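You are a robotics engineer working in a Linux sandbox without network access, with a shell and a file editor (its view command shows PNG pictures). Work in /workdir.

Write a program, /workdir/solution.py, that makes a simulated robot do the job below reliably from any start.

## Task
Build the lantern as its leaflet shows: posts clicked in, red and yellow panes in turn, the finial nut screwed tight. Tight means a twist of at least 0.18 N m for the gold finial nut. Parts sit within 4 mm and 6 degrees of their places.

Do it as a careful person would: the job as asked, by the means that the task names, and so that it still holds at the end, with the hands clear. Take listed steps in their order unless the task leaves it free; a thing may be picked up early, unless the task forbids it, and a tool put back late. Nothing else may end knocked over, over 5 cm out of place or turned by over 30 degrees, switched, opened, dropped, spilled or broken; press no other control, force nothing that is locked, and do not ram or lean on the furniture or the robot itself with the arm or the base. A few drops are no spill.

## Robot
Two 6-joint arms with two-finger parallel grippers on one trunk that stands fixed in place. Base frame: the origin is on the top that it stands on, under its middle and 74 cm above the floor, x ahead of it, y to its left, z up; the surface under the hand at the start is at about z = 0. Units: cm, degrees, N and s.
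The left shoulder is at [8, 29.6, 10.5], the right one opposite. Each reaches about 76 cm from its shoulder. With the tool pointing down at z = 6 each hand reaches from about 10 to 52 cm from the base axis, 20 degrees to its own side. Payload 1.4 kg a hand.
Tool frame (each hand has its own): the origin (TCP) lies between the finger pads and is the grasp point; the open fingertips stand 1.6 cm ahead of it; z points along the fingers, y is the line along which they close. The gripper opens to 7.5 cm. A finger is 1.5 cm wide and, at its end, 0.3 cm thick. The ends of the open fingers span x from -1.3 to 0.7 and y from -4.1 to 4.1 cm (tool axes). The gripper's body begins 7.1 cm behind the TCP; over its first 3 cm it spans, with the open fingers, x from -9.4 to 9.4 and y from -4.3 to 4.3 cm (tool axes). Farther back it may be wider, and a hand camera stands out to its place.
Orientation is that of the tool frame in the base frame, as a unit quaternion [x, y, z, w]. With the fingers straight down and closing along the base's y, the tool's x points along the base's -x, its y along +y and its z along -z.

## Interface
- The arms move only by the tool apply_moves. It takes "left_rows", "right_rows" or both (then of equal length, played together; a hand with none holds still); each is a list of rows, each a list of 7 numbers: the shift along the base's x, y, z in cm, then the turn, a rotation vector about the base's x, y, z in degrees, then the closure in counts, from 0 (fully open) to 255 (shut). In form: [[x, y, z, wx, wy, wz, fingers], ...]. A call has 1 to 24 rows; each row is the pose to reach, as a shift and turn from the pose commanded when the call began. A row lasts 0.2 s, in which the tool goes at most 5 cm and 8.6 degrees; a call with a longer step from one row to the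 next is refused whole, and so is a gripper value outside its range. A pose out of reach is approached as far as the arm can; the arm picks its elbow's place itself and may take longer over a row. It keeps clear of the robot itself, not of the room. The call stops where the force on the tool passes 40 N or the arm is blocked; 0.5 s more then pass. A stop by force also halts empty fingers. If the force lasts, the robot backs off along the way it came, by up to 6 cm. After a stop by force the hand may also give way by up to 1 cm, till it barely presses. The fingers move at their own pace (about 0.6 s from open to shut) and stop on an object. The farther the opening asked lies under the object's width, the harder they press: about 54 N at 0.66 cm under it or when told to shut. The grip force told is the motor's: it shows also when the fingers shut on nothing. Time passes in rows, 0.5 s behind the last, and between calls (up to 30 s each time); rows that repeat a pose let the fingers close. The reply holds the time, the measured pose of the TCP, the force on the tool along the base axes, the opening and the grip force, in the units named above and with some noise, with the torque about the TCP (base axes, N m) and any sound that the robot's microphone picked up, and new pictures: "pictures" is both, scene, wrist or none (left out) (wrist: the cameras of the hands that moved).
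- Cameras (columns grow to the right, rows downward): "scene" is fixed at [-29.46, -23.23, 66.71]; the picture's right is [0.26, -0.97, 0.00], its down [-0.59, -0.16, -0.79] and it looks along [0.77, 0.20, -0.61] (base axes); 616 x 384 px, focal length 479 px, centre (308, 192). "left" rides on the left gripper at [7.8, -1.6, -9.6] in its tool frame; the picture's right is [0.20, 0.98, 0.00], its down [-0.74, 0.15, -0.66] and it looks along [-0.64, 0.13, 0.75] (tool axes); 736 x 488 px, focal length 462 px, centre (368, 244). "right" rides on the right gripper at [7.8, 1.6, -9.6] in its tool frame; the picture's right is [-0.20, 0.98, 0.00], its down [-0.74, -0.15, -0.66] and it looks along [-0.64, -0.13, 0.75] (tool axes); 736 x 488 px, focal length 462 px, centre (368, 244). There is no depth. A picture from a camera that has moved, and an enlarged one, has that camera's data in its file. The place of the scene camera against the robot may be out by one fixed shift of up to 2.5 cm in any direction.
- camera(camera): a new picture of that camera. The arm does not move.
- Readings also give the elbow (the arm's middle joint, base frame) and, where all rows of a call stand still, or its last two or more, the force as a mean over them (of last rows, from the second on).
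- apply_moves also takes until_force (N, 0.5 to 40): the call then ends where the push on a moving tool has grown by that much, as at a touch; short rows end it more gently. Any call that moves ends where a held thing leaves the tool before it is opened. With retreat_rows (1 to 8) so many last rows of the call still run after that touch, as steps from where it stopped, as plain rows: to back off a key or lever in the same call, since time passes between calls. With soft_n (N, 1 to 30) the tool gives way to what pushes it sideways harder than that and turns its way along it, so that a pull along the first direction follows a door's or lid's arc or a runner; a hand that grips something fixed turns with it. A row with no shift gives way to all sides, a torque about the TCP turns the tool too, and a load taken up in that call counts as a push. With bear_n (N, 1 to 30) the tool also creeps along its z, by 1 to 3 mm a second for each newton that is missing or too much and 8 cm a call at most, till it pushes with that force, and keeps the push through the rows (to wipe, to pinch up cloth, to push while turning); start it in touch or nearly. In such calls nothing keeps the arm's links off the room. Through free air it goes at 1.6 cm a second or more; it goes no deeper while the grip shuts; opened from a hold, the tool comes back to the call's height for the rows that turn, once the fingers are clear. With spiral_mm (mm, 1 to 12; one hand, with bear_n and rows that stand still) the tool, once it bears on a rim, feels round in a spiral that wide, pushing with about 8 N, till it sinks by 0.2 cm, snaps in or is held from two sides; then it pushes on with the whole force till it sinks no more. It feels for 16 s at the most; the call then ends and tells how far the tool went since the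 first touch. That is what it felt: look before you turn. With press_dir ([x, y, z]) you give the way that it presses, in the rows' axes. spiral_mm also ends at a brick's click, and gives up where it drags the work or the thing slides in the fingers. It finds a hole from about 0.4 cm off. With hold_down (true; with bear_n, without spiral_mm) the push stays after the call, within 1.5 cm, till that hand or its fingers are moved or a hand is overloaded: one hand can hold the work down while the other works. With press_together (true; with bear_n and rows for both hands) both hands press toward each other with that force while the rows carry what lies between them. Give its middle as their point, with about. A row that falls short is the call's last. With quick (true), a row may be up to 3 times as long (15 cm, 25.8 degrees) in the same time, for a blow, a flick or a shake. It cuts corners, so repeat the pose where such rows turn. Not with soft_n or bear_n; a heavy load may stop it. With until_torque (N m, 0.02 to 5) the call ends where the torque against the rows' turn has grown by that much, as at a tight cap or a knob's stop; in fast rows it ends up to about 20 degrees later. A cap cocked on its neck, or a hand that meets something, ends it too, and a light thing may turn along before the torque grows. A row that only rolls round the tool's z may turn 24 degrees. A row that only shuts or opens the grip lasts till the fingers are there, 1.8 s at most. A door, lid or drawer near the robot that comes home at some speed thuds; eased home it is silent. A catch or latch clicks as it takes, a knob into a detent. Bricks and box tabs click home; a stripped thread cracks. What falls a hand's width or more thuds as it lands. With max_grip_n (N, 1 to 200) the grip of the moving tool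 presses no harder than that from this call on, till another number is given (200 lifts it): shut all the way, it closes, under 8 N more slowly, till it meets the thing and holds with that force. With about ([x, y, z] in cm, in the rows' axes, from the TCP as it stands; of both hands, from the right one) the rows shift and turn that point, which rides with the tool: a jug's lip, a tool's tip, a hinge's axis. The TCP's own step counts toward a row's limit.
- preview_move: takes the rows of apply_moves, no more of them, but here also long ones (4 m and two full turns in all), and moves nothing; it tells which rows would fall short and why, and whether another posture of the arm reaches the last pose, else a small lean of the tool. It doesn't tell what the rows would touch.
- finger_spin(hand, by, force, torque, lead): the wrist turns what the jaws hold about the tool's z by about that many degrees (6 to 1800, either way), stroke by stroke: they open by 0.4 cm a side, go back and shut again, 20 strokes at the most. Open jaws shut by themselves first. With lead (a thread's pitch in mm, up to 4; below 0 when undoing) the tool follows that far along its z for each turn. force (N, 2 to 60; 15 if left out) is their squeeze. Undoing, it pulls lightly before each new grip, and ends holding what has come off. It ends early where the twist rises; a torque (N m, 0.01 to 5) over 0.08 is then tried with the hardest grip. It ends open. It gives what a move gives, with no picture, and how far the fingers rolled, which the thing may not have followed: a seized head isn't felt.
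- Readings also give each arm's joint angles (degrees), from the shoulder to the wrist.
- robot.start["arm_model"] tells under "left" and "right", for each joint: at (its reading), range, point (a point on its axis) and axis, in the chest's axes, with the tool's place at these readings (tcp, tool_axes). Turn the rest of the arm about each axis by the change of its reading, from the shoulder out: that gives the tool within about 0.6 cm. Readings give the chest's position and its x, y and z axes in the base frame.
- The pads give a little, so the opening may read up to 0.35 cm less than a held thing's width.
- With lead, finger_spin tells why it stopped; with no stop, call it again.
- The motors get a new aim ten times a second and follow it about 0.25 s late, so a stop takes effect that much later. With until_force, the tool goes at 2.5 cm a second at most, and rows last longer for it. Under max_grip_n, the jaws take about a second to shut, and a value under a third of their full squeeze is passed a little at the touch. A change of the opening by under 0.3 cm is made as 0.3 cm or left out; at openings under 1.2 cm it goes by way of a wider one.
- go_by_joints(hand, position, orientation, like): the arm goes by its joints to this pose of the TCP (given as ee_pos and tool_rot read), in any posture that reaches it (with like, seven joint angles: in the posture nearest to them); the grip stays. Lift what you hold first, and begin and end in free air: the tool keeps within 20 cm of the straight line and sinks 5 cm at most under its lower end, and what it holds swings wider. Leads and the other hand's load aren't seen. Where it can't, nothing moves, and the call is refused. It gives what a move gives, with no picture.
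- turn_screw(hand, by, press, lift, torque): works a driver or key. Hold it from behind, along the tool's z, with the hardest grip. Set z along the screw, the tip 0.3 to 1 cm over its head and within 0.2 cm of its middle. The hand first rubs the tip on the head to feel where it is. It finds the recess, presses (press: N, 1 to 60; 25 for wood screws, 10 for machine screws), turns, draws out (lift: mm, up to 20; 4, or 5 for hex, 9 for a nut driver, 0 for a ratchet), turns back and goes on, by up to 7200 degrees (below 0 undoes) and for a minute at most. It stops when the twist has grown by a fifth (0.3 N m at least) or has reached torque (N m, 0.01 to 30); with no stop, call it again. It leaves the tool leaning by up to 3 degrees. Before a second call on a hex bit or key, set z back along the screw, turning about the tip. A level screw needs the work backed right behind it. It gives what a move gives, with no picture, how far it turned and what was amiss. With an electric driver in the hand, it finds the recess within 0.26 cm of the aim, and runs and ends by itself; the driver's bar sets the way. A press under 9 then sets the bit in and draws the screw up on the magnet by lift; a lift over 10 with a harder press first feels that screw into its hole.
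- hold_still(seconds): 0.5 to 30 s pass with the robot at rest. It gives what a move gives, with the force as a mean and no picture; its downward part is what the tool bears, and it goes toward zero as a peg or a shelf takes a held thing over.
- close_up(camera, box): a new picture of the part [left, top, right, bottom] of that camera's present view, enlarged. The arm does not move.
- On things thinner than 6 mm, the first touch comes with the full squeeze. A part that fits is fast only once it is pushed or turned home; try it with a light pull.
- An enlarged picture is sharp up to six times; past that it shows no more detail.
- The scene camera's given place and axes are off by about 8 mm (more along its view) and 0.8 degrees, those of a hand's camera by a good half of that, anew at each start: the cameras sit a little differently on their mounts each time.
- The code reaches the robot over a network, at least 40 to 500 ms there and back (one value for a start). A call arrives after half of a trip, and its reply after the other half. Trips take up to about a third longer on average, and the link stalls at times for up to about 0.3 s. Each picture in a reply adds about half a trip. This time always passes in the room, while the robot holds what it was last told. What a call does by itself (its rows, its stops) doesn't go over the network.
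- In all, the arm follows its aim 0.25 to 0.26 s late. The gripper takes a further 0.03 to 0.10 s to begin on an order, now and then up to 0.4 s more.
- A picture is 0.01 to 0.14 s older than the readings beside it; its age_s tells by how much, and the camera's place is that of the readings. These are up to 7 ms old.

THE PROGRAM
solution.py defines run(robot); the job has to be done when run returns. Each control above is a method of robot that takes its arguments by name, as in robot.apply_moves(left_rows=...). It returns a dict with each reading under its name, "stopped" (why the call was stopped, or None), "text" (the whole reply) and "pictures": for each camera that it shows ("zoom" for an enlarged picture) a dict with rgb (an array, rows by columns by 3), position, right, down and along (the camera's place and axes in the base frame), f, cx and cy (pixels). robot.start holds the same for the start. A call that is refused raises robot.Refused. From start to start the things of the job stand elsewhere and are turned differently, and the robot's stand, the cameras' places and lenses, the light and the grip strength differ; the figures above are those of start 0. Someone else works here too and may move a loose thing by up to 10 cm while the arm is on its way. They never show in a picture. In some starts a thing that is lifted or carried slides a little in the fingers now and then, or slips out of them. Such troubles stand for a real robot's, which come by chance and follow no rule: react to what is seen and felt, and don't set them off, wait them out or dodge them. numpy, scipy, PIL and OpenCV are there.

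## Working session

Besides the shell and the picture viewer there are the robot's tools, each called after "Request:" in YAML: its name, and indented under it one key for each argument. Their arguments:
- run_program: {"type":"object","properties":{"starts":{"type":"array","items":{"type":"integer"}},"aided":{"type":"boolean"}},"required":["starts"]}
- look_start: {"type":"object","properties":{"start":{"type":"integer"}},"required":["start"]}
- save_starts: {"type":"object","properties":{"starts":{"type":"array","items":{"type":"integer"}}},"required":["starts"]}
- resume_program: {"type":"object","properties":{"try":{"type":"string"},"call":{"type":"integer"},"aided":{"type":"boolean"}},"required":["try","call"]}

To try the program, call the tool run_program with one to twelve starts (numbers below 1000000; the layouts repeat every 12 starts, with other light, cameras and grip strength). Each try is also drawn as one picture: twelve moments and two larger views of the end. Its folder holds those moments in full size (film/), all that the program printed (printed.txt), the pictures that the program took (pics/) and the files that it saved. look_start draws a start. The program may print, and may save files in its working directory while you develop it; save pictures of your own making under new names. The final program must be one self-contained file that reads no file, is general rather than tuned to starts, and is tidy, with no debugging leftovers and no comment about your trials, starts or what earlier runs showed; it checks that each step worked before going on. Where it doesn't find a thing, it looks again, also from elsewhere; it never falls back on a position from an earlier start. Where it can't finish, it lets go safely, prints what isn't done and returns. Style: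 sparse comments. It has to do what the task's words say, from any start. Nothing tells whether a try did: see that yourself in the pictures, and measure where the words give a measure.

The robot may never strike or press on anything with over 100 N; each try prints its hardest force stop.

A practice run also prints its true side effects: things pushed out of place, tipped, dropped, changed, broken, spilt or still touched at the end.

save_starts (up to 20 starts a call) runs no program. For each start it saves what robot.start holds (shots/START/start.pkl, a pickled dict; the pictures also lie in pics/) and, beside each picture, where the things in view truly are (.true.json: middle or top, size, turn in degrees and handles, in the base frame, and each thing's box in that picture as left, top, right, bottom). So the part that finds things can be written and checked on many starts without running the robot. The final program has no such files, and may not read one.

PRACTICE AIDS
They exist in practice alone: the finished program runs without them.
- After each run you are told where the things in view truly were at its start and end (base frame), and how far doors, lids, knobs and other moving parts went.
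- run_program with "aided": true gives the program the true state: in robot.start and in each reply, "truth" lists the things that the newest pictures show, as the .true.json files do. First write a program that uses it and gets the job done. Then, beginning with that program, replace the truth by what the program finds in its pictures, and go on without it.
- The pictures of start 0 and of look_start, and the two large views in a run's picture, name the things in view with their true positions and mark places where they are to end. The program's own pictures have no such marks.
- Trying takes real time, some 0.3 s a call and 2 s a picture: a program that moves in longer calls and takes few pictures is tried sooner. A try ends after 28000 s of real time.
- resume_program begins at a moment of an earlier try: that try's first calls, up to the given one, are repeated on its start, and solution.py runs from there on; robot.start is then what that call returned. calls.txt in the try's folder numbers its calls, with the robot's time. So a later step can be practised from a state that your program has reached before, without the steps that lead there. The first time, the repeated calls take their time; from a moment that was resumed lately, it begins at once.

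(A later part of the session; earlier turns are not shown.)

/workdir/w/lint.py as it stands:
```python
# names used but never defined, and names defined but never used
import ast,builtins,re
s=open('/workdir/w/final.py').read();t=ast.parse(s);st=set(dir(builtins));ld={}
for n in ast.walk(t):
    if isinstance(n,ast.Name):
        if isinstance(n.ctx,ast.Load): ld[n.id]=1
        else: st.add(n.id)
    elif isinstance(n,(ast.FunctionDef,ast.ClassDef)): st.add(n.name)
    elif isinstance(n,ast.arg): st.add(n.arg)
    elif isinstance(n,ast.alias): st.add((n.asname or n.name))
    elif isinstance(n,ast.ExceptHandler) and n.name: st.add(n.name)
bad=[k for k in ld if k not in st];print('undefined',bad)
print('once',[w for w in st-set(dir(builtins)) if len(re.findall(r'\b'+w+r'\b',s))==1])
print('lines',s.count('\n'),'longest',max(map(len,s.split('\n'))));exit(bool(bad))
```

```bash
cd /workdir; wc -l src/*.py; cat w/build.sh; cat w/x.sh
```

```text
   142 src/a_kin.py
    88 src/b_shapes.py
   308 src/c_vision.py
   444 src/d_arm.py
   168 src/e_find.py
   260 src/e_plan.py
   274 src/f_survey.py
   556 src/g_job.py
    11 src/h_run.py
  2251 total
#!/bin/bash
# the final file: the sources without their debugging lines
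cd /workdir; cat src/*.py | grep -v '#D$' > w/final.py; python3 -m py_compile w/final.py && python3 w/lint.py && cp w/final.py solution.py
#!/bin/bash
# build an experiment: src + aids + given files
cd /workdir; cat src/*.py w/aid.py "$@" > solution.py; python3 -m py_compile solution.py
```

```bash
cd /workdir; cat src/d_arm.py
```

```text
# ------------------------------------------------------------ keeping clear

# Upright bodies of each thing: half sizes in x and y, bottom, top, corner radius. The widest ones are six-sided.
BULK = {
    "base": [(9.2, 9.2, 0, DECK, 9.2), (0.4, 0.4, 0, 14.3, 0.4)],
    "roof": [(9.2, 9.2, 0, 1.5, 9.2), (5.5, 5.5, 0, 2.1, 5.5), (3, 3, 0, 2.9, 3), (1.8, 1.8, 0, 3.7, 1.8)],
    "post": [(0.68, 0.68, 0, 9, 0.68)], "red": [(2.55, 0.2, 0, 9.1, 0)], "yellow": [(2.55, 0.2, 0, 9.1, 0)],
    "ring": [(2.07, 2.07, 0, 4.4, 2.07)], "nut": [(1.4, 1.4, 0, 3.7, 1.4)],
    "post rack": [(6, 9.5, 0, 2, 0)], "pane rack": [(8, 9.5, 0, 2, 0)],
    "trunk": [(5.3, 5.3, 0, 11, 5.3), (3, 3, 0, 150, 3)], "shoulder": [(5, 5, 0, 15, 5), (5.5, 10, 0, 1, 0)]}
PANE_BALLS = [(x, 0, z, 0.35) for x in np.linspace(-2.25, 2.25, 6) for z in np.linspace(0.35, 8.7, 8)]
CARGO = {kind: np.array(balls, float) for kind, balls in {
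    "post": [(0, 0, z, 0.7) for z in np.linspace(0.7, 8.3, 9)], "red": PANE_BALLS, "yellow": PANE_BALLS,
    "ring": [(*p, 1) for p in lathe([(1, 1.2), (3.4, 1.2)], 6)], "nut": [(0, 0, 1, 1.5), (0, 0, 2.5, 1.2)],
    "roof": [(*p, 0.8) for p in np.r_[lathe([(0.7, 8.4)], 30), lathe([(0.7, 5.5), (0.7, 2.5)], 12)]]}.items()}
FINGER_BALLS = np.array([
    (x, t / 2, z, max(t / 2, 0.25)) for z, back, front, t, n in [
        (1.35, -0.6, 0.3, 0.35, 3), (0.8, -1.1, 0.45, 0.45, 3), (0.2, -1.7, 0.45, 0.55, 4), (-0.5, -2.4, 0.35, 0.7, 4),
        (-1.3, -3.1, 0.2, 0.9, 4), (-2.2, -4, 0, 1.2, 4), (-3.2, -5, -0.2, 1.5, 4), (-4.3, -6.3, -0.4, 1.9, 4),
        (-5.6, -8.8, -0.6, 2.2, 5)] for x in np.linspace(back, front, n)])
HAND_BALLS = np.array([(x, y, -7.9, 1.7) for x in (-8, -5.6, -3.2, -0.8) for y in (-5, -2.6, 0, 2.6, 5)]
                      + [(-4.4, 0, z, 3.5) for z in (-11, -14, -17, -20)] + [(x, 0, -12, 1.5) for x in (1, 3.5, 6)])
EASY = rad([(-88, -50, 40, 5, -64, -111), (88, 50, 150, 82, 64, 111)])
LEVER = np.array([45, 42, 35, 22, 18, 12])


def gap_to(thing, P):
    """Distance of points from a thing's bodies."""
    X = np.abs(apply(inv(thing.world()), P.reshape(-1, 3)) + (0, 0, 100)) - (0, 0, 100)
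    best = np.full(len(X), 99.)
    for hx, hy, z0, z1, r in BULK[thing.kind]:
        a, b = X[:, 0] - hx + r, X[:, 1] - hy + r
        side = np.hypot(np.maximum(a, 0), np.maximum(b, 0)) + np.minimum(np.maximum(a, b), 0) - r
        if r > 9:
            side = np.maximum(0.866 * X[:, 0] + 0.5 * X[:, 1], X[:, 1]) - 0.88 * r
        end = np.maximum(z0 - X[:, 2], X[:, 2] - z1)
        best = np.minimum(best, np.hypot(np.maximum(side, 0), np.maximum(end, 0)) + np.minimum(np.maximum(side, end), 0))
    return best.reshape(P.shape[:-1])


def extent(things):
    """Corners of boxes round the things."""
    return np.concatenate([apply(t.world(), block(2 * hx, 2 * hy, z0, z1)) for t in things for hx, hy, z0, z1, _ in BULK[t.kind]])


def fence_round(points):
    return ConvexHull(np.asarray(points)[:, :2]).equations


class Room:
    """What is known to stand about, and the fences within which nothing else does."""

    def __init__(self, robot):
        self.arms = [Arm(robot, name, self) for name in HANDS]
        self.left, self.right = self.arms
        self.things, self.lost, self.seats = [], [], []
        self.fixed = [Node("trunk", np.eye(4))] + [Node("shoulder", pose(arm.root * (1, 1, 0))) for arm in self.arms]
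        self.home = []
        for arm in self.arms:
            P, r = arm.balls(arm.q[None])
            self.home.append(np.concatenate([P[0] + r[:, None] * d for d in lathe([(0, 1)], 8)]))
        self.home = np.concatenate(self.home)
        self.kit, self.floor, self.whim = np.zeros((0, 3)), 14.3, 0
        self.widen([])

    def widen(self, things):
        """Takes the ground under these things into the fences."""
        for thing in things:
            hx, hy, _, _, r = BULK[thing.kind][0]
            rim = lathe([(0, r + 2.5)], 12) if r else rounded(2 * hx + 5, 2 * hy + 5, 2.5, 0, 1)
            self.kit = np.r_[self.kit, apply(thing.world(), rim)]
        low = self.home[self.home[:, 2] < 20]
        self.low_fence = fence_round(np.r_[self.kit, low[low[:, 0] > 25], block(20, 52, 0, 1, (2, 0))])
        self.sides = (self.kit[:, 1] + 2).min(initial=-43.3), (self.kit[:, 1] - 2).max(initial=45)
        self.high_fence = fence_round(np.r_[self.kit, self.home, block(30, 78, 0, 1), block(1, 50, 0, 1, (58, 0))])

    def of(self, *kinds):
        return [t for t in self.things if t.kind in kinds]

    def family(self, thing):
        return [t for t in self.things if thing in t.chain()]

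    def lose(self, part):
        """Notes that a part is not where it was thought to be."""
        part.attach(None)
        self.things.remove(part)
        self.lost.append(part)
        self.unseat(part)

    def unseat(self, part):
        for seat in self.seats:
            if seat.part is part:
                seat.part = None

    def other(self, arm):
        return self.right if arm is self.left else self.left

    def in_sight(self):
        return self.things + [n for arm in self.arms for n in (arm.hand, arm.camera, *arm.fingers)]


# -------------------------------------------------------------------- arms

class Arm:
    """One arm. Its readings differ from the truth: `hand` is the best estimate of the true tool pose."""

    def __init__(self, robot, name, room):
        self.robot, self.name, self.room = robot, name, room
        self.root = np.add(robot.start["arm_model"][name]["point"][0], robot.start["chest position"])
        self.root[2] = robot.start["chest position"][2]
        self.hand = Node("palm", np.eye(4))
        self.fingers = [Node("finger", np.eye(4), self.hand) for _ in range(2)]
        self.zero, self.tool, self.shift, self.skew = np.zeros(6), np.eye(4), np.zeros(3), np.eye(3)
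        self.held, self.span, self.closure = None, 0, 0
        self.lens = np.array([robot.start["pictures"][name][k] for k in ("cx", "cy", "f")])
        self.read(robot.start)
        self.command, self.ahead = self.reading.copy(), deg(self.q[0])
        self.mount = inv(self.reading) @ camera_pose(robot.start["pictures"][name])
        self.camera = Node("lens", self.mount, self.hand)
        self.random, self.clicked = np.random.default_rng(1), False

    def read(self, reply):
        get = lambda key: np.array(reply[f"{self.name}_{key}"], float)
        self.reading = pose(get("ee_pos"), Rotation.from_quat(get("tool_rot")).as_matrix())
        self.width, self.force, self.torque = float(get("width")), get("contact_force"), get("ft_torque")
        self.put(inverse(self.root, self.reading)[0])
        for finger, s in zip(self.fingers, (1, -1)):
            finger.T = pose((0, s * self.width / 2, 0), np.diag([1., s, 1]))

    def put(self, q):
        self.q, self.hand.T = q, self.true(q)[0]

    def true(self, q):
        T, joints = forward(self.root, q + self.zero)
        T = T @ self.tool
        return pose(T[..., :3, 3] + self.shift, self.skew @ T[..., :3, :3]), joints

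    def trust(self):
        """Keeps what a fit found about the hand's pose."""
        T = self.true(self.q)[0]
        self.shift = self.shift + self.hand.place - T[:3, 3]
        self.skew = expm(logm(self.hand.T[:3, :3] @ T[:3, :3].T @ self.skew))

    def solve(self, T):
        return inverse(self.root, pose(T[..., :3, 3] - self.shift, self.skew.T @ T[..., :3, :3]) @ inv(self.tool), self.zero)

    def to_read(self, T):
        """What the readings will show when the tool is truly at T."""
        return forward(self.root, self.solve(T)[0])[0]

    def balls(self, q, width=None, cargo=True):
        """Balls that fill the arm and what it carries; the arm's own big ones come first."""
        T, joints = self.true(q)
        width = self.width if width is None else width
        F = FINGER_BALLS + (0, width / 2, 0, 0)
        local = [[(*self.mount[:3, 3] - 1.2 * self.mount[:3, 2], 2.6)], HAND_BALLS, F, F * (1, -1, 1, 1)]
        if cargo and self.held:
            local.append(np.c_[apply(self.held.T, CARGO[self.held.kind][:, :3]), CARGO[self.held.kind][:, 3]])
        local = np.concatenate(local)
        shoulder, elbow, pitch, wrist = joints
        limbs = [a + s * (b - a) for a, b, ss in ((shoulder, elbow, (0.5, 0.75, 1)), (elbow, pitch, (0.2, 0.4, 0.6, 0.8, 1)),
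                                                  (pitch, wrist, (0.5, 1))) for s in ss]
        limbs.append(wrist + 6.5 * unit(np.cross(wrist - pitch, np.cross(UP, shoulder - self.root))))
        P = np.concatenate([np.stack(limbs, -2), apply(T, local[:, :3])], -2)
        return P, np.r_[np.full(len(limbs), 4.), local[:, 3]]

    def clearance(self, q, width=None, cargo=True, skip=(), beside=None):
        """For each posture the room around the arm in cm, less a share that grows away from the fingertips.

        beside: postures of the other arm to reckon with, if not its present one.
        """
        if len(q) > 500:
            return np.concatenate([self.clearance(half, width, cargo, skip, beside) for half in np.array_split(q, 2)])
        P, r = self.balls(q, width, cargo)
        room, big = self.room, r > 1.45
        grown = r + 0.8 * big
        gap = P[..., 2] - room.floor + 0.5 * (r < 0.27)
        for thing in room.things + room.fixed:
            if thing not in skip and self.hand not in thing.chain():
                E = extent([thing])
                near = (np.abs(P - (E.max(0) + E.min(0)) / 2) < np.ptp(E, axis=0) / 2 + grown[:, None] + 4).all(-1)
                gap[near] = np.minimum(gap[near], gap_to(thing, P[near]))
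        low, high = (-(P[..., :2] @ f[:, :2].T + f[:, 2]).max(-1) for f in (room.low_fence, room.high_fence))
        fence = np.minimum(high, np.maximum(low + np.maximum(P[..., 2] - 8, 0) / 3, P[..., 2] - 21)) + 2
        fence[:, :3] = 99
        elbow_in = np.minimum(P[:, 2, 1] - room.sides[0], room.sides[1] - P[:, 2, 1]) - 4.2 - 3.5 * np.abs(np.cos(q[:, 0]))
        wrist_out = ((P[:, 9] - self.root) * turn(2, q[:, 0])[:, :, 0]).sum(1)
        upper, lens = unit(P[:, 2] - P[:, 0]), P[:, 11] - P[:, 2]
        lens_out = norm(lens - upper * np.clip((lens * upper).sum(1), -UPPER, 0)[:, None], axis=1) - 6.3
        gap = np.minimum(gap, fence) - grown
        gap = np.min([np.where(big | (gap > 0), gap, 10 * gap).min(-1), 4 * elbow_in, wrist_out - 6, 3 * lens_out], 0)
        other = room.other(self)
        for posture in [other.q] if beside is None else beside:
            Q, s = other.balls(posture[None])
            mine, theirs = (np.flatnonzero((k > 1.75) | (np.arange(len(k)) % 4 == 0)) for k in (r, s))
            between = cdist(P[:, mine].reshape(-1, 3), Q[0, theirs]) - s[theirs]
            gap = np.minimum(gap, (between.min(1).reshape(len(q), -1) - r[mine]).min(1) - 2.5)
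        return gap

    def connect(self, ends):
        """Postures from one end to the other, clear of everything and high where they can be; or None."""
        tight = np.minimum(self.clearance(ends) - 0.25, 1.5)

        def free(a, b):
            q = a + np.linspace(0, 1, int(norm((b - a) * LEVER) / 1.3) + 2)[:, None] * (b - a)
            need = np.minimum(1.5, (tight + 0.12 * norm((q[:, None] - ends) * LEVER, axis=2)).min(1))
            return all((self.clearance(q[k::3]) > need[k::3]).all() for k in range(min(3, len(q))))

        if norm((ends[1] - ends[0]) * LEVER) < 12 and free(*ends):
            return ends
        for scatter in (0.25, 0.5):
            s = np.clip(self.random.uniform(-0.3, 1.3, (400, 1)), 0, 1).repeat(6, 1)
            s[::3, 0] = self.random.permutation(s[::3, 0])
            q = ends[0] + s * (ends[1] - ends[0]) + self.random.normal(0, scatter, (400, 6)) * self.random.uniform(0.1, 1, (400, 1))
            q = np.clip(q, LOW + 0.08, HIGH - 0.08)[(np.abs(q[:, 4]) < 1.3) & (q[:, 2] > 0.6)]
            q = np.r_[ends, q[self.clearance(q) > 2]]
            low = np.clip(16.5 - self.lowest(q), 0, 12) / 3
            cost = (norm((q[:, None] - q) * LEVER, axis=2) + 3) * (1 + np.maximum(low[:, None], low))
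            checked = set()
            for _ in range(40):
                before = dijkstra(cost, indices=1, return_predecessors=True)[1]
                if before[0] < 0:
                    break
                path = [0]
                while path[-1] != 1:
                    path.append(before[path[-1]])
                for a, b in zip(path, path[1:]):
                    if (a, b) not in checked and not free(q[a], q[b]):
                        cost[a, b] = cost[b, a] = 0
                        break
                    checked.add((a, b))
                else:
                    return q[path]

    def way_out(self, q):
        """Short steps from a posture to one that is high up and has room around it."""
        way, gap = [q], self.clearance(q[None])[0]
        while len(way) < 25 and (gap < 2.5 or self.lowest(way[-1][None])[0] < 16):
            q = way[-1] + 2 * unit(self.random.normal(size=(80, 6))) / LEVER
            room = deg(np.minimum(q - LOW, HIGH - q).min(1))
            gaps = np.minimum(self.clearance(q), self.clearance((q + way[-1]) / 2) + 0.2)
            score = np.where((gaps > min(gap - 0.05, 1.5)) & (room > 2), 2 * np.minimum(gaps, 3) + self.lowest(q), -np.inf)
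            if not np.isfinite(score.max()):
                break
            way.append(q[np.argmax(score)])
            gap = gaps[np.argmax(score)]
        return np.array(way)

    def route(self, goal):
        path = self.connect(np.array([self.q, goal]))
        if path is None:
            out, back = self.way_out(self.q), self.way_out(goal)
            path = self.connect(np.array([out[-1], back[-1]]))
            if path is None:
                raise Trouble(f"no clear way for the {self.name} arm")
            path = np.r_[out[:-1], path, back[-2::-1]]
        return path

    def play(self, poses, **options):
        """Runs the commanded poses as rows; tells whether all of them ran."""
        poses = list(poses)
        while poses:
            cm, degrees = apart(self.command, poses[0])
            poses[:1] = line(self.command, poses[0], int(max(cm / 4.5, degrees / 8)) + 1)
            part, poses = poses[:24], poses[24:]
            rows = [[*(T[:3, 3] - self.command[:3, 3]).tolist(), *deg(logm(T[:3, :3] @ self.command[:3, :3].T)).tolist(),
                     self.closure] for T in part]
            self.reply = self.robot.apply_moves(**{self.name + "_rows": rows}, **options)
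            for arm in self.room.arms:
                arm.read(self.reply)
            self.clicked |= any(word in self.reply["text"] for word in ("snap", "click"))
            cut = bool(self.reply["stopped"]) or "out of reach" in self.reply["text"]
            cm, degrees = apart(self.reading, part[-1])
            lost = cut or cm > 2.5 or degrees > 8 or "now the measured" in self.reply["text"]
            self.command = self.reading.copy() if lost else part[-1].copy()
            on_cut(self) if cut else 0  #D
            if self.held and self.closure == 255:
                self.check_hold()
            if cut:
                return False
        return True

    def check_hold(self):
        """If the part has slipped out, opens the fingers at once: they may have shut on something else."""
        if "left the tool" in self.reply["text"]:
            self.read(self.robot.hold_still(seconds=1))
        if self.width < self.span / 2:
            part, self.held = self.held, None
            self.room.lose(part)
            self.jaws(self.span + 1.5)
            raise Trouble(f"the {part.kind} slipped out of the fingers")

    def travel(self, T, midway=None, path=None):
        """Through free air to the true pose T. midway is called before the hand comes down among the things."""
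        if apart(self.hand.T, T)[0] > 12:
            self.shift, self.skew = np.zeros(3), np.eye(3)
        goal, room = self.solve(T)
        if room < 0:
            raise Trouble(f"out of the {self.name} arm's reach")
        path, q = self.route(goal) if path is None else path, []
        path[0], path[-1], self.command = self.q, goal, self.reading.copy()
        for a, b in zip(path, path[1:]):
            fine = forward(self.root, a + np.linspace(0, 1, 41)[:, None] * (b - a))[0]
            steps = np.array([apart(A, B) for A, B in zip(fine, fine[1:])]).max(0) * 40
            n = int(max(steps / (3.6, 7.5))) + 1
            q += list(a + np.arange(1, n + 1)[:, None] / n * (b - a))
        k = max(np.flatnonzero(self.lowest(np.array(q)) > 11.5), default=-1) + 1
        poses = forward(self.root, np.array(q))[0]
        for leg, then in ((poses[:k], midway), (poses[k:], None)) if midway and 0 < k < len(q) else ((poses, None),):
            if not self.play(leg):
                raise Trouble(f"the {self.name} arm was stopped on its way")
            if then:
                then()

    def travel_to_one(self, poses, midway=None):
        """To the first of these poses that there is a way to; tells whether there was one."""
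        for _ in range(3):
            if not len(poses):
                break
            try:
                path = self.route(self.solve(poses[0])[0])
            except Trouble:
                poses = poses[norm(poses[:, :3, 3] - poses[0, :3, 3], axis=1) > 8]
            else:
                self.travel(poses[0], midway, path)
                return True
        return False

    def parking(self):
        return pose(self.root * (1, 1, 0) + rz(self.ahead) @ (21, 0, 33), pointing(self.ahead, 45))

    def rise(self):
        """Straight up from the start pose, and into parking."""
        self.slide(pose(self.hand.place * (1, 1, 0) + (0, 0, 18.5), pointing(0, 16)))
        self.park()

    def park(self):
        if apart(self.hand.T, self.parking())[0] > 3:
            self.travel(self.parking())
        if not self.held and self.closure < 255:
            self.jaws(0)

    def make_room(self):
        """Parks, or else goes to the nearest posture that leaves the other arm a way to its parking."""
        other, q = self.room.other(self), self.random.uniform(*EASY, (6000, 6))
        q = q[self.lowest(q) > 15.5]
        q = q[self.clearance(q, beside=np.linspace(other.q, other.solve(other.parking())[0], 7)) > 2]
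        q = q[np.argsort(norm((q - self.q) * LEVER, axis=1))]
        self.travel_to_one(np.r_[self.parking()[None], self.true(q)[0]])

    def slide(self, T, step=1.5, **options):
        """Straight to the true pose T."""
        goal = self.to_read(T)
        cm, degrees = apart(self.command, goal)
        return self.play(line(self.command, goal, int(max(cm / step, degrees / 6)) + 1), **options)

    def nudge(self, d, step=1.5, **options):
        """Shifts the commanded pose."""
        return self.play(line(self.command, shifted(self.command, d), int(norm(d) / step) + 1), **options)

    def swing(self, T, centre, degrees, **options):
        """Round an upright axis, to the true pose T turned by so many degrees."""
        angles = np.linspace(self.turned(T), degrees, int(abs(degrees - self.turned(T)) / 7) + 2)[1:]
        return self.play(self.to_read(orbit(T, centre, angles)), **options)

    def turned(self, T):
        return deg(logm(self.hand.T[:3, :3] @ T[:3, :3].T)[2])

    def lag(self):
        """How much higher the tool stands than it is told to."""
        return self.reading[2, 3] - self.command[2, 3]

    def settle(self, T, within=0.08, tries=3):
        """To the true pose T, making up for the joints' give."""
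        for _ in range(tries):
            goal = self.to_read(T)
            miss, twist = goal[:3, 3] - self.reading[:3, 3], logm(goal[:3, :3] @ self.reading[:3, :3].T)
            if norm(miss) < within and deg(norm(twist)) < 1:
                break
            aim = pose(self.command[:3, 3] + miss, expm(twist) @ self.command[:3, :3])
            self.play(line(self.command, aim, int(max(norm(miss), deg(norm(twist)) / 4)) + 1))

    def steady(self, T):
        """Like settle, but finer, and for the lower end of the held part."""
        goal, tip = self.to_read(T), self.held.T[:3, 3]
        for _ in range(7):
            miss, twist = apply(goal, tip) - apply(self.reading, tip), logm(goal[:3, :3] @ self.reading[:3, :3].T)
            askew = deg(norm(twist)) > 1
            if norm(miss * (1, 1, 0.5)) < 0.06 and not askew:
                break
            R = expm(twist * askew) @ self.command[:3, :3]
            aim = pose(apply(self.command, tip) + 0.7 * miss - R @ tip, R)
            self.play(line(self.command, aim, int(max(norm(miss), deg(norm(twist)) / 4)) + 1))

    def jaws(self, width, **options):
        self.closure = int(round(255 * np.clip(1 - width / 7.5, 0, 1)))
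        self.play([self.command], **options)

    def look(self, around=None):
        """A picture from the hand's camera, enlarged round some points if they are given."""
        if around is not None:
            C = apply(inv(self.camera.world()), around)
            uv = self.lens[:2] + self.lens[2] * C[:, :2] / np.maximum(C[:, 2:], 1)
            size = 2 * self.lens[:2]
            half = size / 2 * np.clip(((np.ptp(uv, axis=0) + 30) / size).max(), 0.2, 1)
            middle = np.clip((uv.min(0) + uv.max(0)) / 2, half, size - half)
            if half[0] < 0.4 * size[0]:
                box = np.r_[np.ceil(middle - half), np.floor(middle + half)].astype(int).tolist()
                return View(self.robot.close_up(camera=self.name, box=box)["pictures"]["zoom"], self.camera)
        return View(self.robot.camera(camera=self.name)["pictures"][self.name], self.camera)

    def sees(self, T, points, wide=False):
        """For each pose of the hand, which points are in its picture and not behind its shut or wide open fingers."""
        C = apply(inv(T @ self.camera.T), points)
        u, v = np.moveaxis(self.lens[:2] + self.lens[2] * C[..., :2] / np.maximum(C[..., 2:], 1), -1, 0)
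        edge = np.where(np.abs(u - 368) < 85, 410, 140) if wide else np.minimum(150 + np.abs(u - 380), 420)
        return (C[..., 2] > 3) & (u > 30) & (u < 700) & (v > 30) & (v < edge)

    def lowest(self, q):
        P, r = self.balls(q)
        return (P[..., 2] - r).min(1)

    def lookouts(self, point):
        """Some postures from which the point is in the picture."""
        q = self.random.uniform(*EASY, (30000, 6))
        T = self.true(q)[0]
        seen = (self.sees(T, [point]) | self.sees(T, [point], True))[:, 0]
        return q[seen & (T[:, 2, 3] > 5) & (T[:, 0, 3] > 0) & (norm(T[:, :3, 3] - point, axis=1) < 48)][:2000]

    def viewpoints(self, point, distances=(24, 34), pixel=(368, 120), sway=(90, 20), n=3000):
        """Reachable, clear poses from which the point shows near this pixel."""
        rnd = self.random
        R = (pointing(heading(point - self.root) + rnd.uniform(-100, 100, n), rnd.uniform(-30, 60, n))
             @ turn(0, rnd.normal(0, 0.25, n)))
        uv = (np.array(pixel) + rnd.uniform(-1, 1, (n, 2)) * sway - self.lens[:2]) / self.lens[2]
        sight = apply(self.camera.T, unit(np.c_[uv, np.ones(n)]) * rnd.uniform(*distances, (n, 1)))
        T = pose(point - np.einsum("nij,nj->ni", R, sight), R)
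        q, room = self.solve(T)
        ok = (room > 6) & (np.abs(q[:, 4]) < 1.2)
        T, q = T[ok], q[ok]
        ok = self.clearance(q) > 2 if len(q) else []
        return T[ok], q[ok]
```

```bash
cd /workdir; cat src/g_job.py | head -300
```

```text
# ----------------------------------------------------------------- handling

# Points that the watching hand should see, from the mouth of each seat.
SIGHTS = {"post": [(0, 0, 0.2), (0, 0, 0.9), (0, 0, 2), (0, 0, 5)], "ring": [(0, 0, -6), (0, 0, -0.5), (0, 0, 0.5), (0, 0, 2)],
          "red": [(x, 0, z) for x in (-2.2, 2.2) for z in (0.3, 1, 4, 8)], "nut": [(0, 0, z) for z in (-0.4, 0.5, 1.5, 3)],
          "roof": [(0, 0, -7), *lathe([(1.5, 10)], 6), *lathe([(-11, 10)], 3)]}
SIGHTS["yellow"] = SIGHTS["red"]
IN_GRIP_PUSH, THUMB_PUSH, TWIST, PITCH = 26, 40, 0.3, 0.125
ASIDE = 0.17 * np.array([(0, 0), (1, 0), (-1, 0), (0, 1), (0, -1), (1, 1), (-1, -1), (1, -1), (-1, 1)])


def in_grip(part):
    """What is known of a part's pose in the fingers: it can slide and swing between them."""
    A = np.kron(np.eye(2), part.T[:3, :3])
    cov = np.linalg.inv(A.T @ spread([0.2, 0.04, 0.2], [0.7, 0.5, 0.7]) @ A)
    about, pinch = part.T[1, :3], inv(part.T)[:3, 3]
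    sway = rad(3) * np.r_[np.cross(pinch, about), about]
    cov[5, 5] += rad(4) ** 2 * (part.kind == "roof")
    return part.T.copy(), np.linalg.inv(cov + np.outer(sway, sway))


def trace_slide(fit, part):
    """Fits anew a part that has slid or swung far in the fingers."""
    start, tried = fit.free[part][0], []
    for T in (pose(R=ry(sway)) @ start @ pose((0, 0, slide)) for sway in (0, -9, 9, -18, 18) for slide in (0, -0.8, 0.8, 1.6)):
        part.T = T
        share, length = Fit([(view, [part]) for view, _ in fit.looks], {part: in_grip(part)}, fit.things).refine((0.5, 0.25)).support()
        tried.append((share * length / (length + 8), part.T))
    part.T = max(tried, key=lambda trial: trial[0])[1]
    fit.free[part] = in_grip(part)
    fit.refine((0.5, 0.25, 0.15))


class Job:
    def __init__(self, robot):
        self.robot, self.room = robot, Room(robot)
        self.survey, self.base, self.steps, self.plan, self.fumbles = Survey(self.room), None, [], None, 0

    def fix(self, arms, anchor, cm, loose=None, glance=False):
        """Looks with these hands and refines their poses, the anchor's and those of the parts on it or in a hand."""
        family = self.room.family(anchor)
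        held = [arm.held for arm in arms if arm.held]
        free = {arm.hand: (arm.hand.T.copy(), spread(0.4 * cm, 0.6 * cm)) for arm in arms}
        free.update({part: in_grip(part) for part in held})
        free.update({part: (part.rest, spread(0.3, 4) if part is loose else spread(0.1, 1)) for part in family if part.parent})
        free[anchor] = resting(anchor, 0.4 * cm, 12 * cm) if anchor.kind == "nut" or anchor.axis[2] < 0.9 else resting(anchor, 0.15, 0.6)
        around = np.concatenate([extent([t]) + d for t in family + held for d in (-1.5, 1.5)])
        fit = Fit([(arm.look(around), family + held) for arm in arms], free, self.room.in_sight())
        before = {node: node.T for node in free}
        keep(self, fit)  #D
        coarse = Fit([(view, family) for view, _ in fit.looks], free, fit.things)
        fit.best_of(lambda: fit.refine([c for c in (1.2, 0.8, 0.5) if c <= cm] + [0.25, 0.15]),
                    lambda: coarse.rough(1.5 * cm) and fit.refine())
        for part in held:
            if fit.support([part])[0] < 0.6 and not glance:
                report(self, fit, "before slid")  #D
                trace_slide(fit, part)
        report(self, fit, ("glance " if glance else "fix ") + anchor.kind)  #D
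        share, length = fit.support(family)
        wrong = any(s < 0.45 and n > 25 for s, n in (fit.support(family, view) for view, _ in fit.looks))
        if glance or wrong or share < 0.55 or length < 15:
            for node, T in before.items():
                node.T = T
            if wrong or not glance:
                raise Trouble(f"the {anchor.kind} is not seen where it was")
        for arm in arms:
            arm.trust()
        return fit

    def glance(self, arm, anchor):
        """A check on the way that the anchor is still there."""
        return lambda: arm.sees(arm.hand.T, extent([anchor])).any() and self.fix([arm], anchor, 1.2, glance=True)

    def vantage(self, arm, work, q, points):
        """Rates postures q of the other arm for watching the points while this arm goes through the postures work."""
        other = self.room.other(arm)
        T, gap = other.true(q)[0], other.clearance(q, 7.5, beside=[*work, arm.q])
        eye = (T @ other.camera.T)[:, :3, 3]
        shut, wide = other.sees(T, points), other.sees(T, points, True)
        shown = np.where((wide.sum(1) > shut.sum(1))[:, None], wide, shut)
        sight = points + unit(eye[:, None] - points)[:, None] * np.arange(1, 22, 0.4)[:, None, None]
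        B, r = arm.balls(work[-1:], cargo=False)
        coarse = sight[:, ::2]
        shown &= (cdist(coarse.reshape(-1, 3), B[0]) > r + 0.2).all(1).reshape(coarse.shape[:3]).all(1)
        for thing in self.room.things:
            if arm.hand not in thing.chain() and norm(thing.place - points[0]) < 30:
                shown &= (gap_to(thing, sight) > 0.1).all(1) | (gap_to(thing, points) < 0)
        way, across = unit(points.mean(0) - eye), arm.true(work[-1])[0][:3, 1]
        score = (8 * shown.mean(1) + 4 * np.minimum(np.abs(way @ across), 0.8) - norm(points.mean(0) - eye, axis=1) / 20
                 - 2 * np.abs(way[:, 2] + 0.55) + np.minimum(gap, 3.5) / 2 + np.minimum(other.lowest(q), 16) / 5
                 - 2 * np.maximum(np.abs(q[:, 0]) - 1, 0))
        return score - (gap < 2) * (14 - 3 * gap), gap > 1.8

    def watch(self, arm, anchor, points, poses):
        """Sets the other hand where its camera sees the points while this one works at the poses, if there is a way."""
        other, work = self.room.other(arm), arm.solve(np.array(poses))[0]
        q = other.lookouts(points.mean(0))
        q = np.r_[other.q[None], q[np.argsort(-other.clearance(q, 7.5, beside=work[-1:]))[:200]]]
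        score, safe = self.vantage(arm, work, q, points)
        for scatter in (0.2, 0.15, 0.1):
            more = np.repeat(q[np.argsort(-score)[:15]], 10, 0) + other.random.normal(0, scatter, (150, 6))
            more = np.clip(more, *EASY)
            q, score, safe = (np.concatenate(x) for x in zip((q, score, safe), (more, *self.vantage(arm, work, more, points))))
        order = np.argsort(-score)
        T = other.true(q[order[safe[order]]])[0]
        print("  watch", len(T), score.max().round(1), (T[:1] @ other.camera.T)[:, :3, 3].round(), deg(q[order[0]]).round())  #D
        there = other.travel_to_one(T, self.glance(other, anchor))
        if there and other.sees(other.hand.T, points, True).sum() > other.sees(other.hand.T, points).sum():
            other.jaws(7.5)
        return there

    def spares(self, planner, many=False):
        kind = planner.part.kind
        if kind in ("ring", "roof", "nut"):
            return planner.table_seats(many)
        free = [seat for seat in self.room.seats if seat.takes(planner.part)]
        slots = [seat.twin() for seat in free if seat.holder is self.base and many and kind != "post"]
        flat = planner.table_seats(many) if planner.part.parent is None else []
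        return slots + flat + [seat for seat in free if seat.holder is not self.base]

    def best_move(self, parts, seat):
        """Of these parts the one to take for the seat, and the plan for its next move; or None."""
        planners = [Planner(self.room, part) for part in parts]
        plans = [planner.direct(seat) for planner in planners]
        for many in (False, True):
            for k, planner in enumerate(planners if max((plan.score for plan in plans), default=0) < 2 else []):
                plan = planner.detour(seat, self.spares(planner, many))
                if plan and plan.score - 3 > plans[k].score:
                    plans[k] = plan._replace(score=plan.score - 3)
        moves = [(part, plan) for part, plan in zip(parts, plans) if plan.score > -np.inf]
        return max(moves, key=lambda move: move[1].score, default=None)

    def choose(self, seat):
        """The next move for this seat. Parts that lie about or are at a stopover come before those in the racks.

        A part on the table that the fingers can't get at is first shoved into the open; then there is no move yet.
        A slot that no pane can be brought to gets one from another slot.
        """
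        parts = [part for part in self.room.of(seat.kind) if part not in [s.part for s in self.steps]]
        about = [part for part in parts if part.parent in (None, self.base)]
        move = self.best_move(about, seat) if self.fumbles < 3 else None
        self.fumbles %= 3
        if not move and any(self.shove(part) for part in about if part.parent is None):
            return None
        move = move or self.best_move([part for part in parts if part not in about], seat)
        if not move and parts and seat.kind in PRINT:
            move = self.best_move([s.part for s in self.steps if s.kind == seat.kind and s.part], seat)
        if not move:
            raise Trouble(f"no way to grasp the {seat.kind} and bring it in" if parts else f"no {seat.kind} is to be seen")
        return move

    def shove(self, part):
        """Pushes a part toward open table with the shut fingertips; tells whether there was a way to."""
        push = Planner(self.room, part).shove()
        if not push:
            return False
        arm, T, shift = push
        print("SHOVE", part.kind, arm.name, T[:3, 3], shift)  #D
        self.park(self.room.other(arm))
        arm.jaws(0)
        arm.travel(backed(shifted(T, 0.4 * UP), 5))
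        if arm.slide(shifted(T, 0.8 * UP), 0.8, until_force=20):
            arm.settle(shifted(T, 0.6 * UP), 0.15, 2)
            self.touch(arm, lambda d=(0, 0, 0): shifted(T, d), 0)
            arm.nudge(max(arm.lag() - 0.1, 0) * UP)
            arm.nudge(shift, 0.5, until_force=20)
            show(arm, f"shoved {(arm.hand.T - T)[:3, 3].round(1)}")  #D
        part.T = shifted(part.T, (arm.hand.T - T)[:3, 3] * (1, 1, 0))
        arm.slide(shifted(arm.hand.T, 3 * UP - 0.7 * unit(shift)))
        self.room.lose(part)
        self.look_over()
        return True

    def look_over(self):
        self.park(*self.room.arms)
        self.survey.review()

    def onward(self, arm, seats):
        """A new plan for the part that is already in the hand: into one of these seats, a spare one, or onto the table."""
        planner = Planner(self.room, arm.held)
        for seats in (seats, self.spares(planner), self.spares(planner, True), planner.table_seats(True, (30, 60, 90))):
            plans = [planner.as_held(arm, self.plan.hold, s) for s in seats if not s.part]
            if plans and max(plan.score for plan in plans) > -np.inf:
                return max(plans, key=lambda plan: plan.score)
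        raise Trouble(f"no place to bring the {arm.held.kind} to")

    def approach(self, part, plan):
        """Brings the open hand before the part, whose frame is first turned into the like one that the plan means."""
        arm, anchor, spin = plan.arm, part.chain()[-1], inv(part.world()) @ plan.pick @ inv(plan.grasp)
        part.T, part.rest = part.T @ spin, part.rest @ spin
        self.park(self.room.other(arm))
        arm.jaws(plan.hold.opening)
        arm.travel(backed(plan.pick, 5), self.glance(arm, anchor))
        self.fix([arm], anchor, 1.2)
        if arm.solve(np.array([backed(part.world() @ plan.grasp, cm) for cm in (0, 1.5)]))[1].min() < 1:
            raise Trouble(f"the {part.kind} lies otherwise than planned")

    def grasp(self, part, plan):
        arm, hold, goal = plan.arm, plan.hold, lambda d=(0, 0, 0): shifted(part.world() @ plan.grasp, d)
        self.approach(part, plan)
        try:
            if not arm.slide(backed(goal(), 1.5)):
                raise Trouble(f"the hand was stopped near the {part.kind}")
            arm.settle(backed(goal(), 1.5), 0.15, 1)
            seen = self.fix([arm], part.chain()[-1], 0.5).support([part])[0]
            if hold.low and not part.parent:
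                arm.settle(goal((0.7 - hold.low) * UP), 0.1, 3)
                self.touch(arm, goal, hold.low)
            else:
                arm.settle(goal(), 0.1, 3)
            if arm.lag() > 0.5:
                arm.nudge((arm.lag() - 0.2) * UP)
            arm.jaws(0, max_grip_n=hold.grip)
            show(arm, "closed")  #D
            if not max(hold.width - 0.5, 0.15) < arm.width < hold.width + 0.4:
                if seen < 0.4:
                    self.room.lose(part)
                raise Trouble(f"the fingers did not get the {part.kind}")
        except Trouble:
            self.withdraw(plan)
            raise

    def take(self, part, plan):
        arm = plan.arm
        self.fumbles += 1
        self.grasp(part, plan)
        self.fumbles = 0
        self.room.unseat(part)
        part.attach(arm.hand)
        part.T[1, 3] -= apply(part.T, (0, 0, plan.hold.height))[1]
        arm.held, arm.span = part, arm.width
        arm.nudge((0, 0, 3), 0.7)

    def withdraw(self, plan):
        plan.arm.jaws(plan.hold.opening)
        plan.arm.slide(backed(plan.arm.hand.T, 5))

    def aim(self, part, plan):
        """A function that gives the tool's pose with the part at a shift from its seat."""
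        seat = plan.seat
        now = inv(seat.node.world()) @ plan.place @ part.T
        wanted = min(seat.poses, key=lambda T: apart(T, now)[1])
        if seat.holder and TURNS[part.kind] > 6:
            wanted = wanted @ pose(R=rz(heading((inv(wanted) @ now)[:3, 0])))
        return lambda d=(0, 0, 0): shifted(seat.node.world() @ wanted @ inv(part.T), d)

    def sight(self, arm, holder, cm):
        """Both hands look at the held part and at where it is to go."""
        fit = self.fix([arm, self.room.other(arm)], holder, cm)
        if fit.support([arm.held])[0] < 0.4:
            raise Trouble(f"the {arm.held.kind} is not seen well in the fingers")

    def hover(self, plan, goal, aside=(0, 0)):
        """Brings the part just over the mouth of its seat, or a little aside of it; gives the goal so shifted."""
        arm, over = plan.arm, plan.seat.shifts()[-1]
        for _ in range(4):
            arm.settle(goal(over), 0.1, 2)
            before = arm.hand.place - goal(over)[:3, 3]
            self.sight(arm, plan.seat.holder, 0.5)
            print("  miss", np.round(apart(arm.hand.T, goal(over)), 2), true_of(self, arm.held), true_of(self, plan.seat.holder))  #D
            if norm(arm.hand.place - goal(over)[:3, 3] - before) < 0.25 and apart(arm.hand.T, goal(over))[1] < 2:
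                break
        aside = rz(heading(arm.hand.place - self.room.other(arm).camera.place))[:, :2] @ aside
        arm.steady(goal(over + aside))
        return lambda d=(0, 0, 0): goal(aside + d)

    def lower(self, arm, goal, z, step=0.4, **options):
        """Lowers the part to z over its seat; tells whether it followed."""
        force = arm.force[2]
        ran = arm.nudge(goal((0, 0, z))[:3, 3] - arm.hand.place, step, **options)
        show(arm, f"lower {z:.1f} at {(arm.hand.T - goal())[:3, 3].round(2)}")  #D
        return ran and (arm.hand.T - goal())[2, 3] - z < (0.45 if arm.force[2] - force < 4 else 0.28)

    def seek(self, arm, goal):
        """Feels round for the rod with a part that hangs on it, for as long as the part sinks; tells whether it is down."""
        heights = [np.inf, (arm.hand.T - goal())[2, 3]]
        while 0.5 < heights[-1] < heights[-2] - 0.5:
            arm.play([arm.command] * 2, bear_n=10, spiral_mm=4, press_dir=[0, 0, -1])
            show(arm, f"seek at {(arm.hand.T - goal())[:3, 3].round(2)}")  #D
            arm.command = arm.reading.copy()
            heights.append((arm.hand.T - goal())[2, 3])
        return heights[-1] < 0.5

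    def enter(self, plan, goal):
        """Lowers the part into its seat. After a miss it aims aside, first along the watching camera's sight."""
        arm, seat = plan.arm, plan.seat
        arm.clicked = False
        for aside in ASIDE * (1.7 if seat.kind == "roof" else 1):
            aimed = self.hover(plan, goal, aside)
            if self.lower(arm, aimed, max(seat.mouth - 0.8, 0), 0.3):
                for z in (1, -0.05) if seat.kind == "ring" else (-0.05,):
                    self.lower(arm, aimed, z, 0.5, until_force=18)
            if (arm.hand.T - goal())[2, 3] < 0.5 or seat.kind == "roof" and self.seek(arm, goal):
                return aimed()
            arm.slide(goal(seat.shifts()[-1]), 0.5)
        raise Trouble(f"the {seat.kind} does not go in")

    def press(self, arm, T, most):
```

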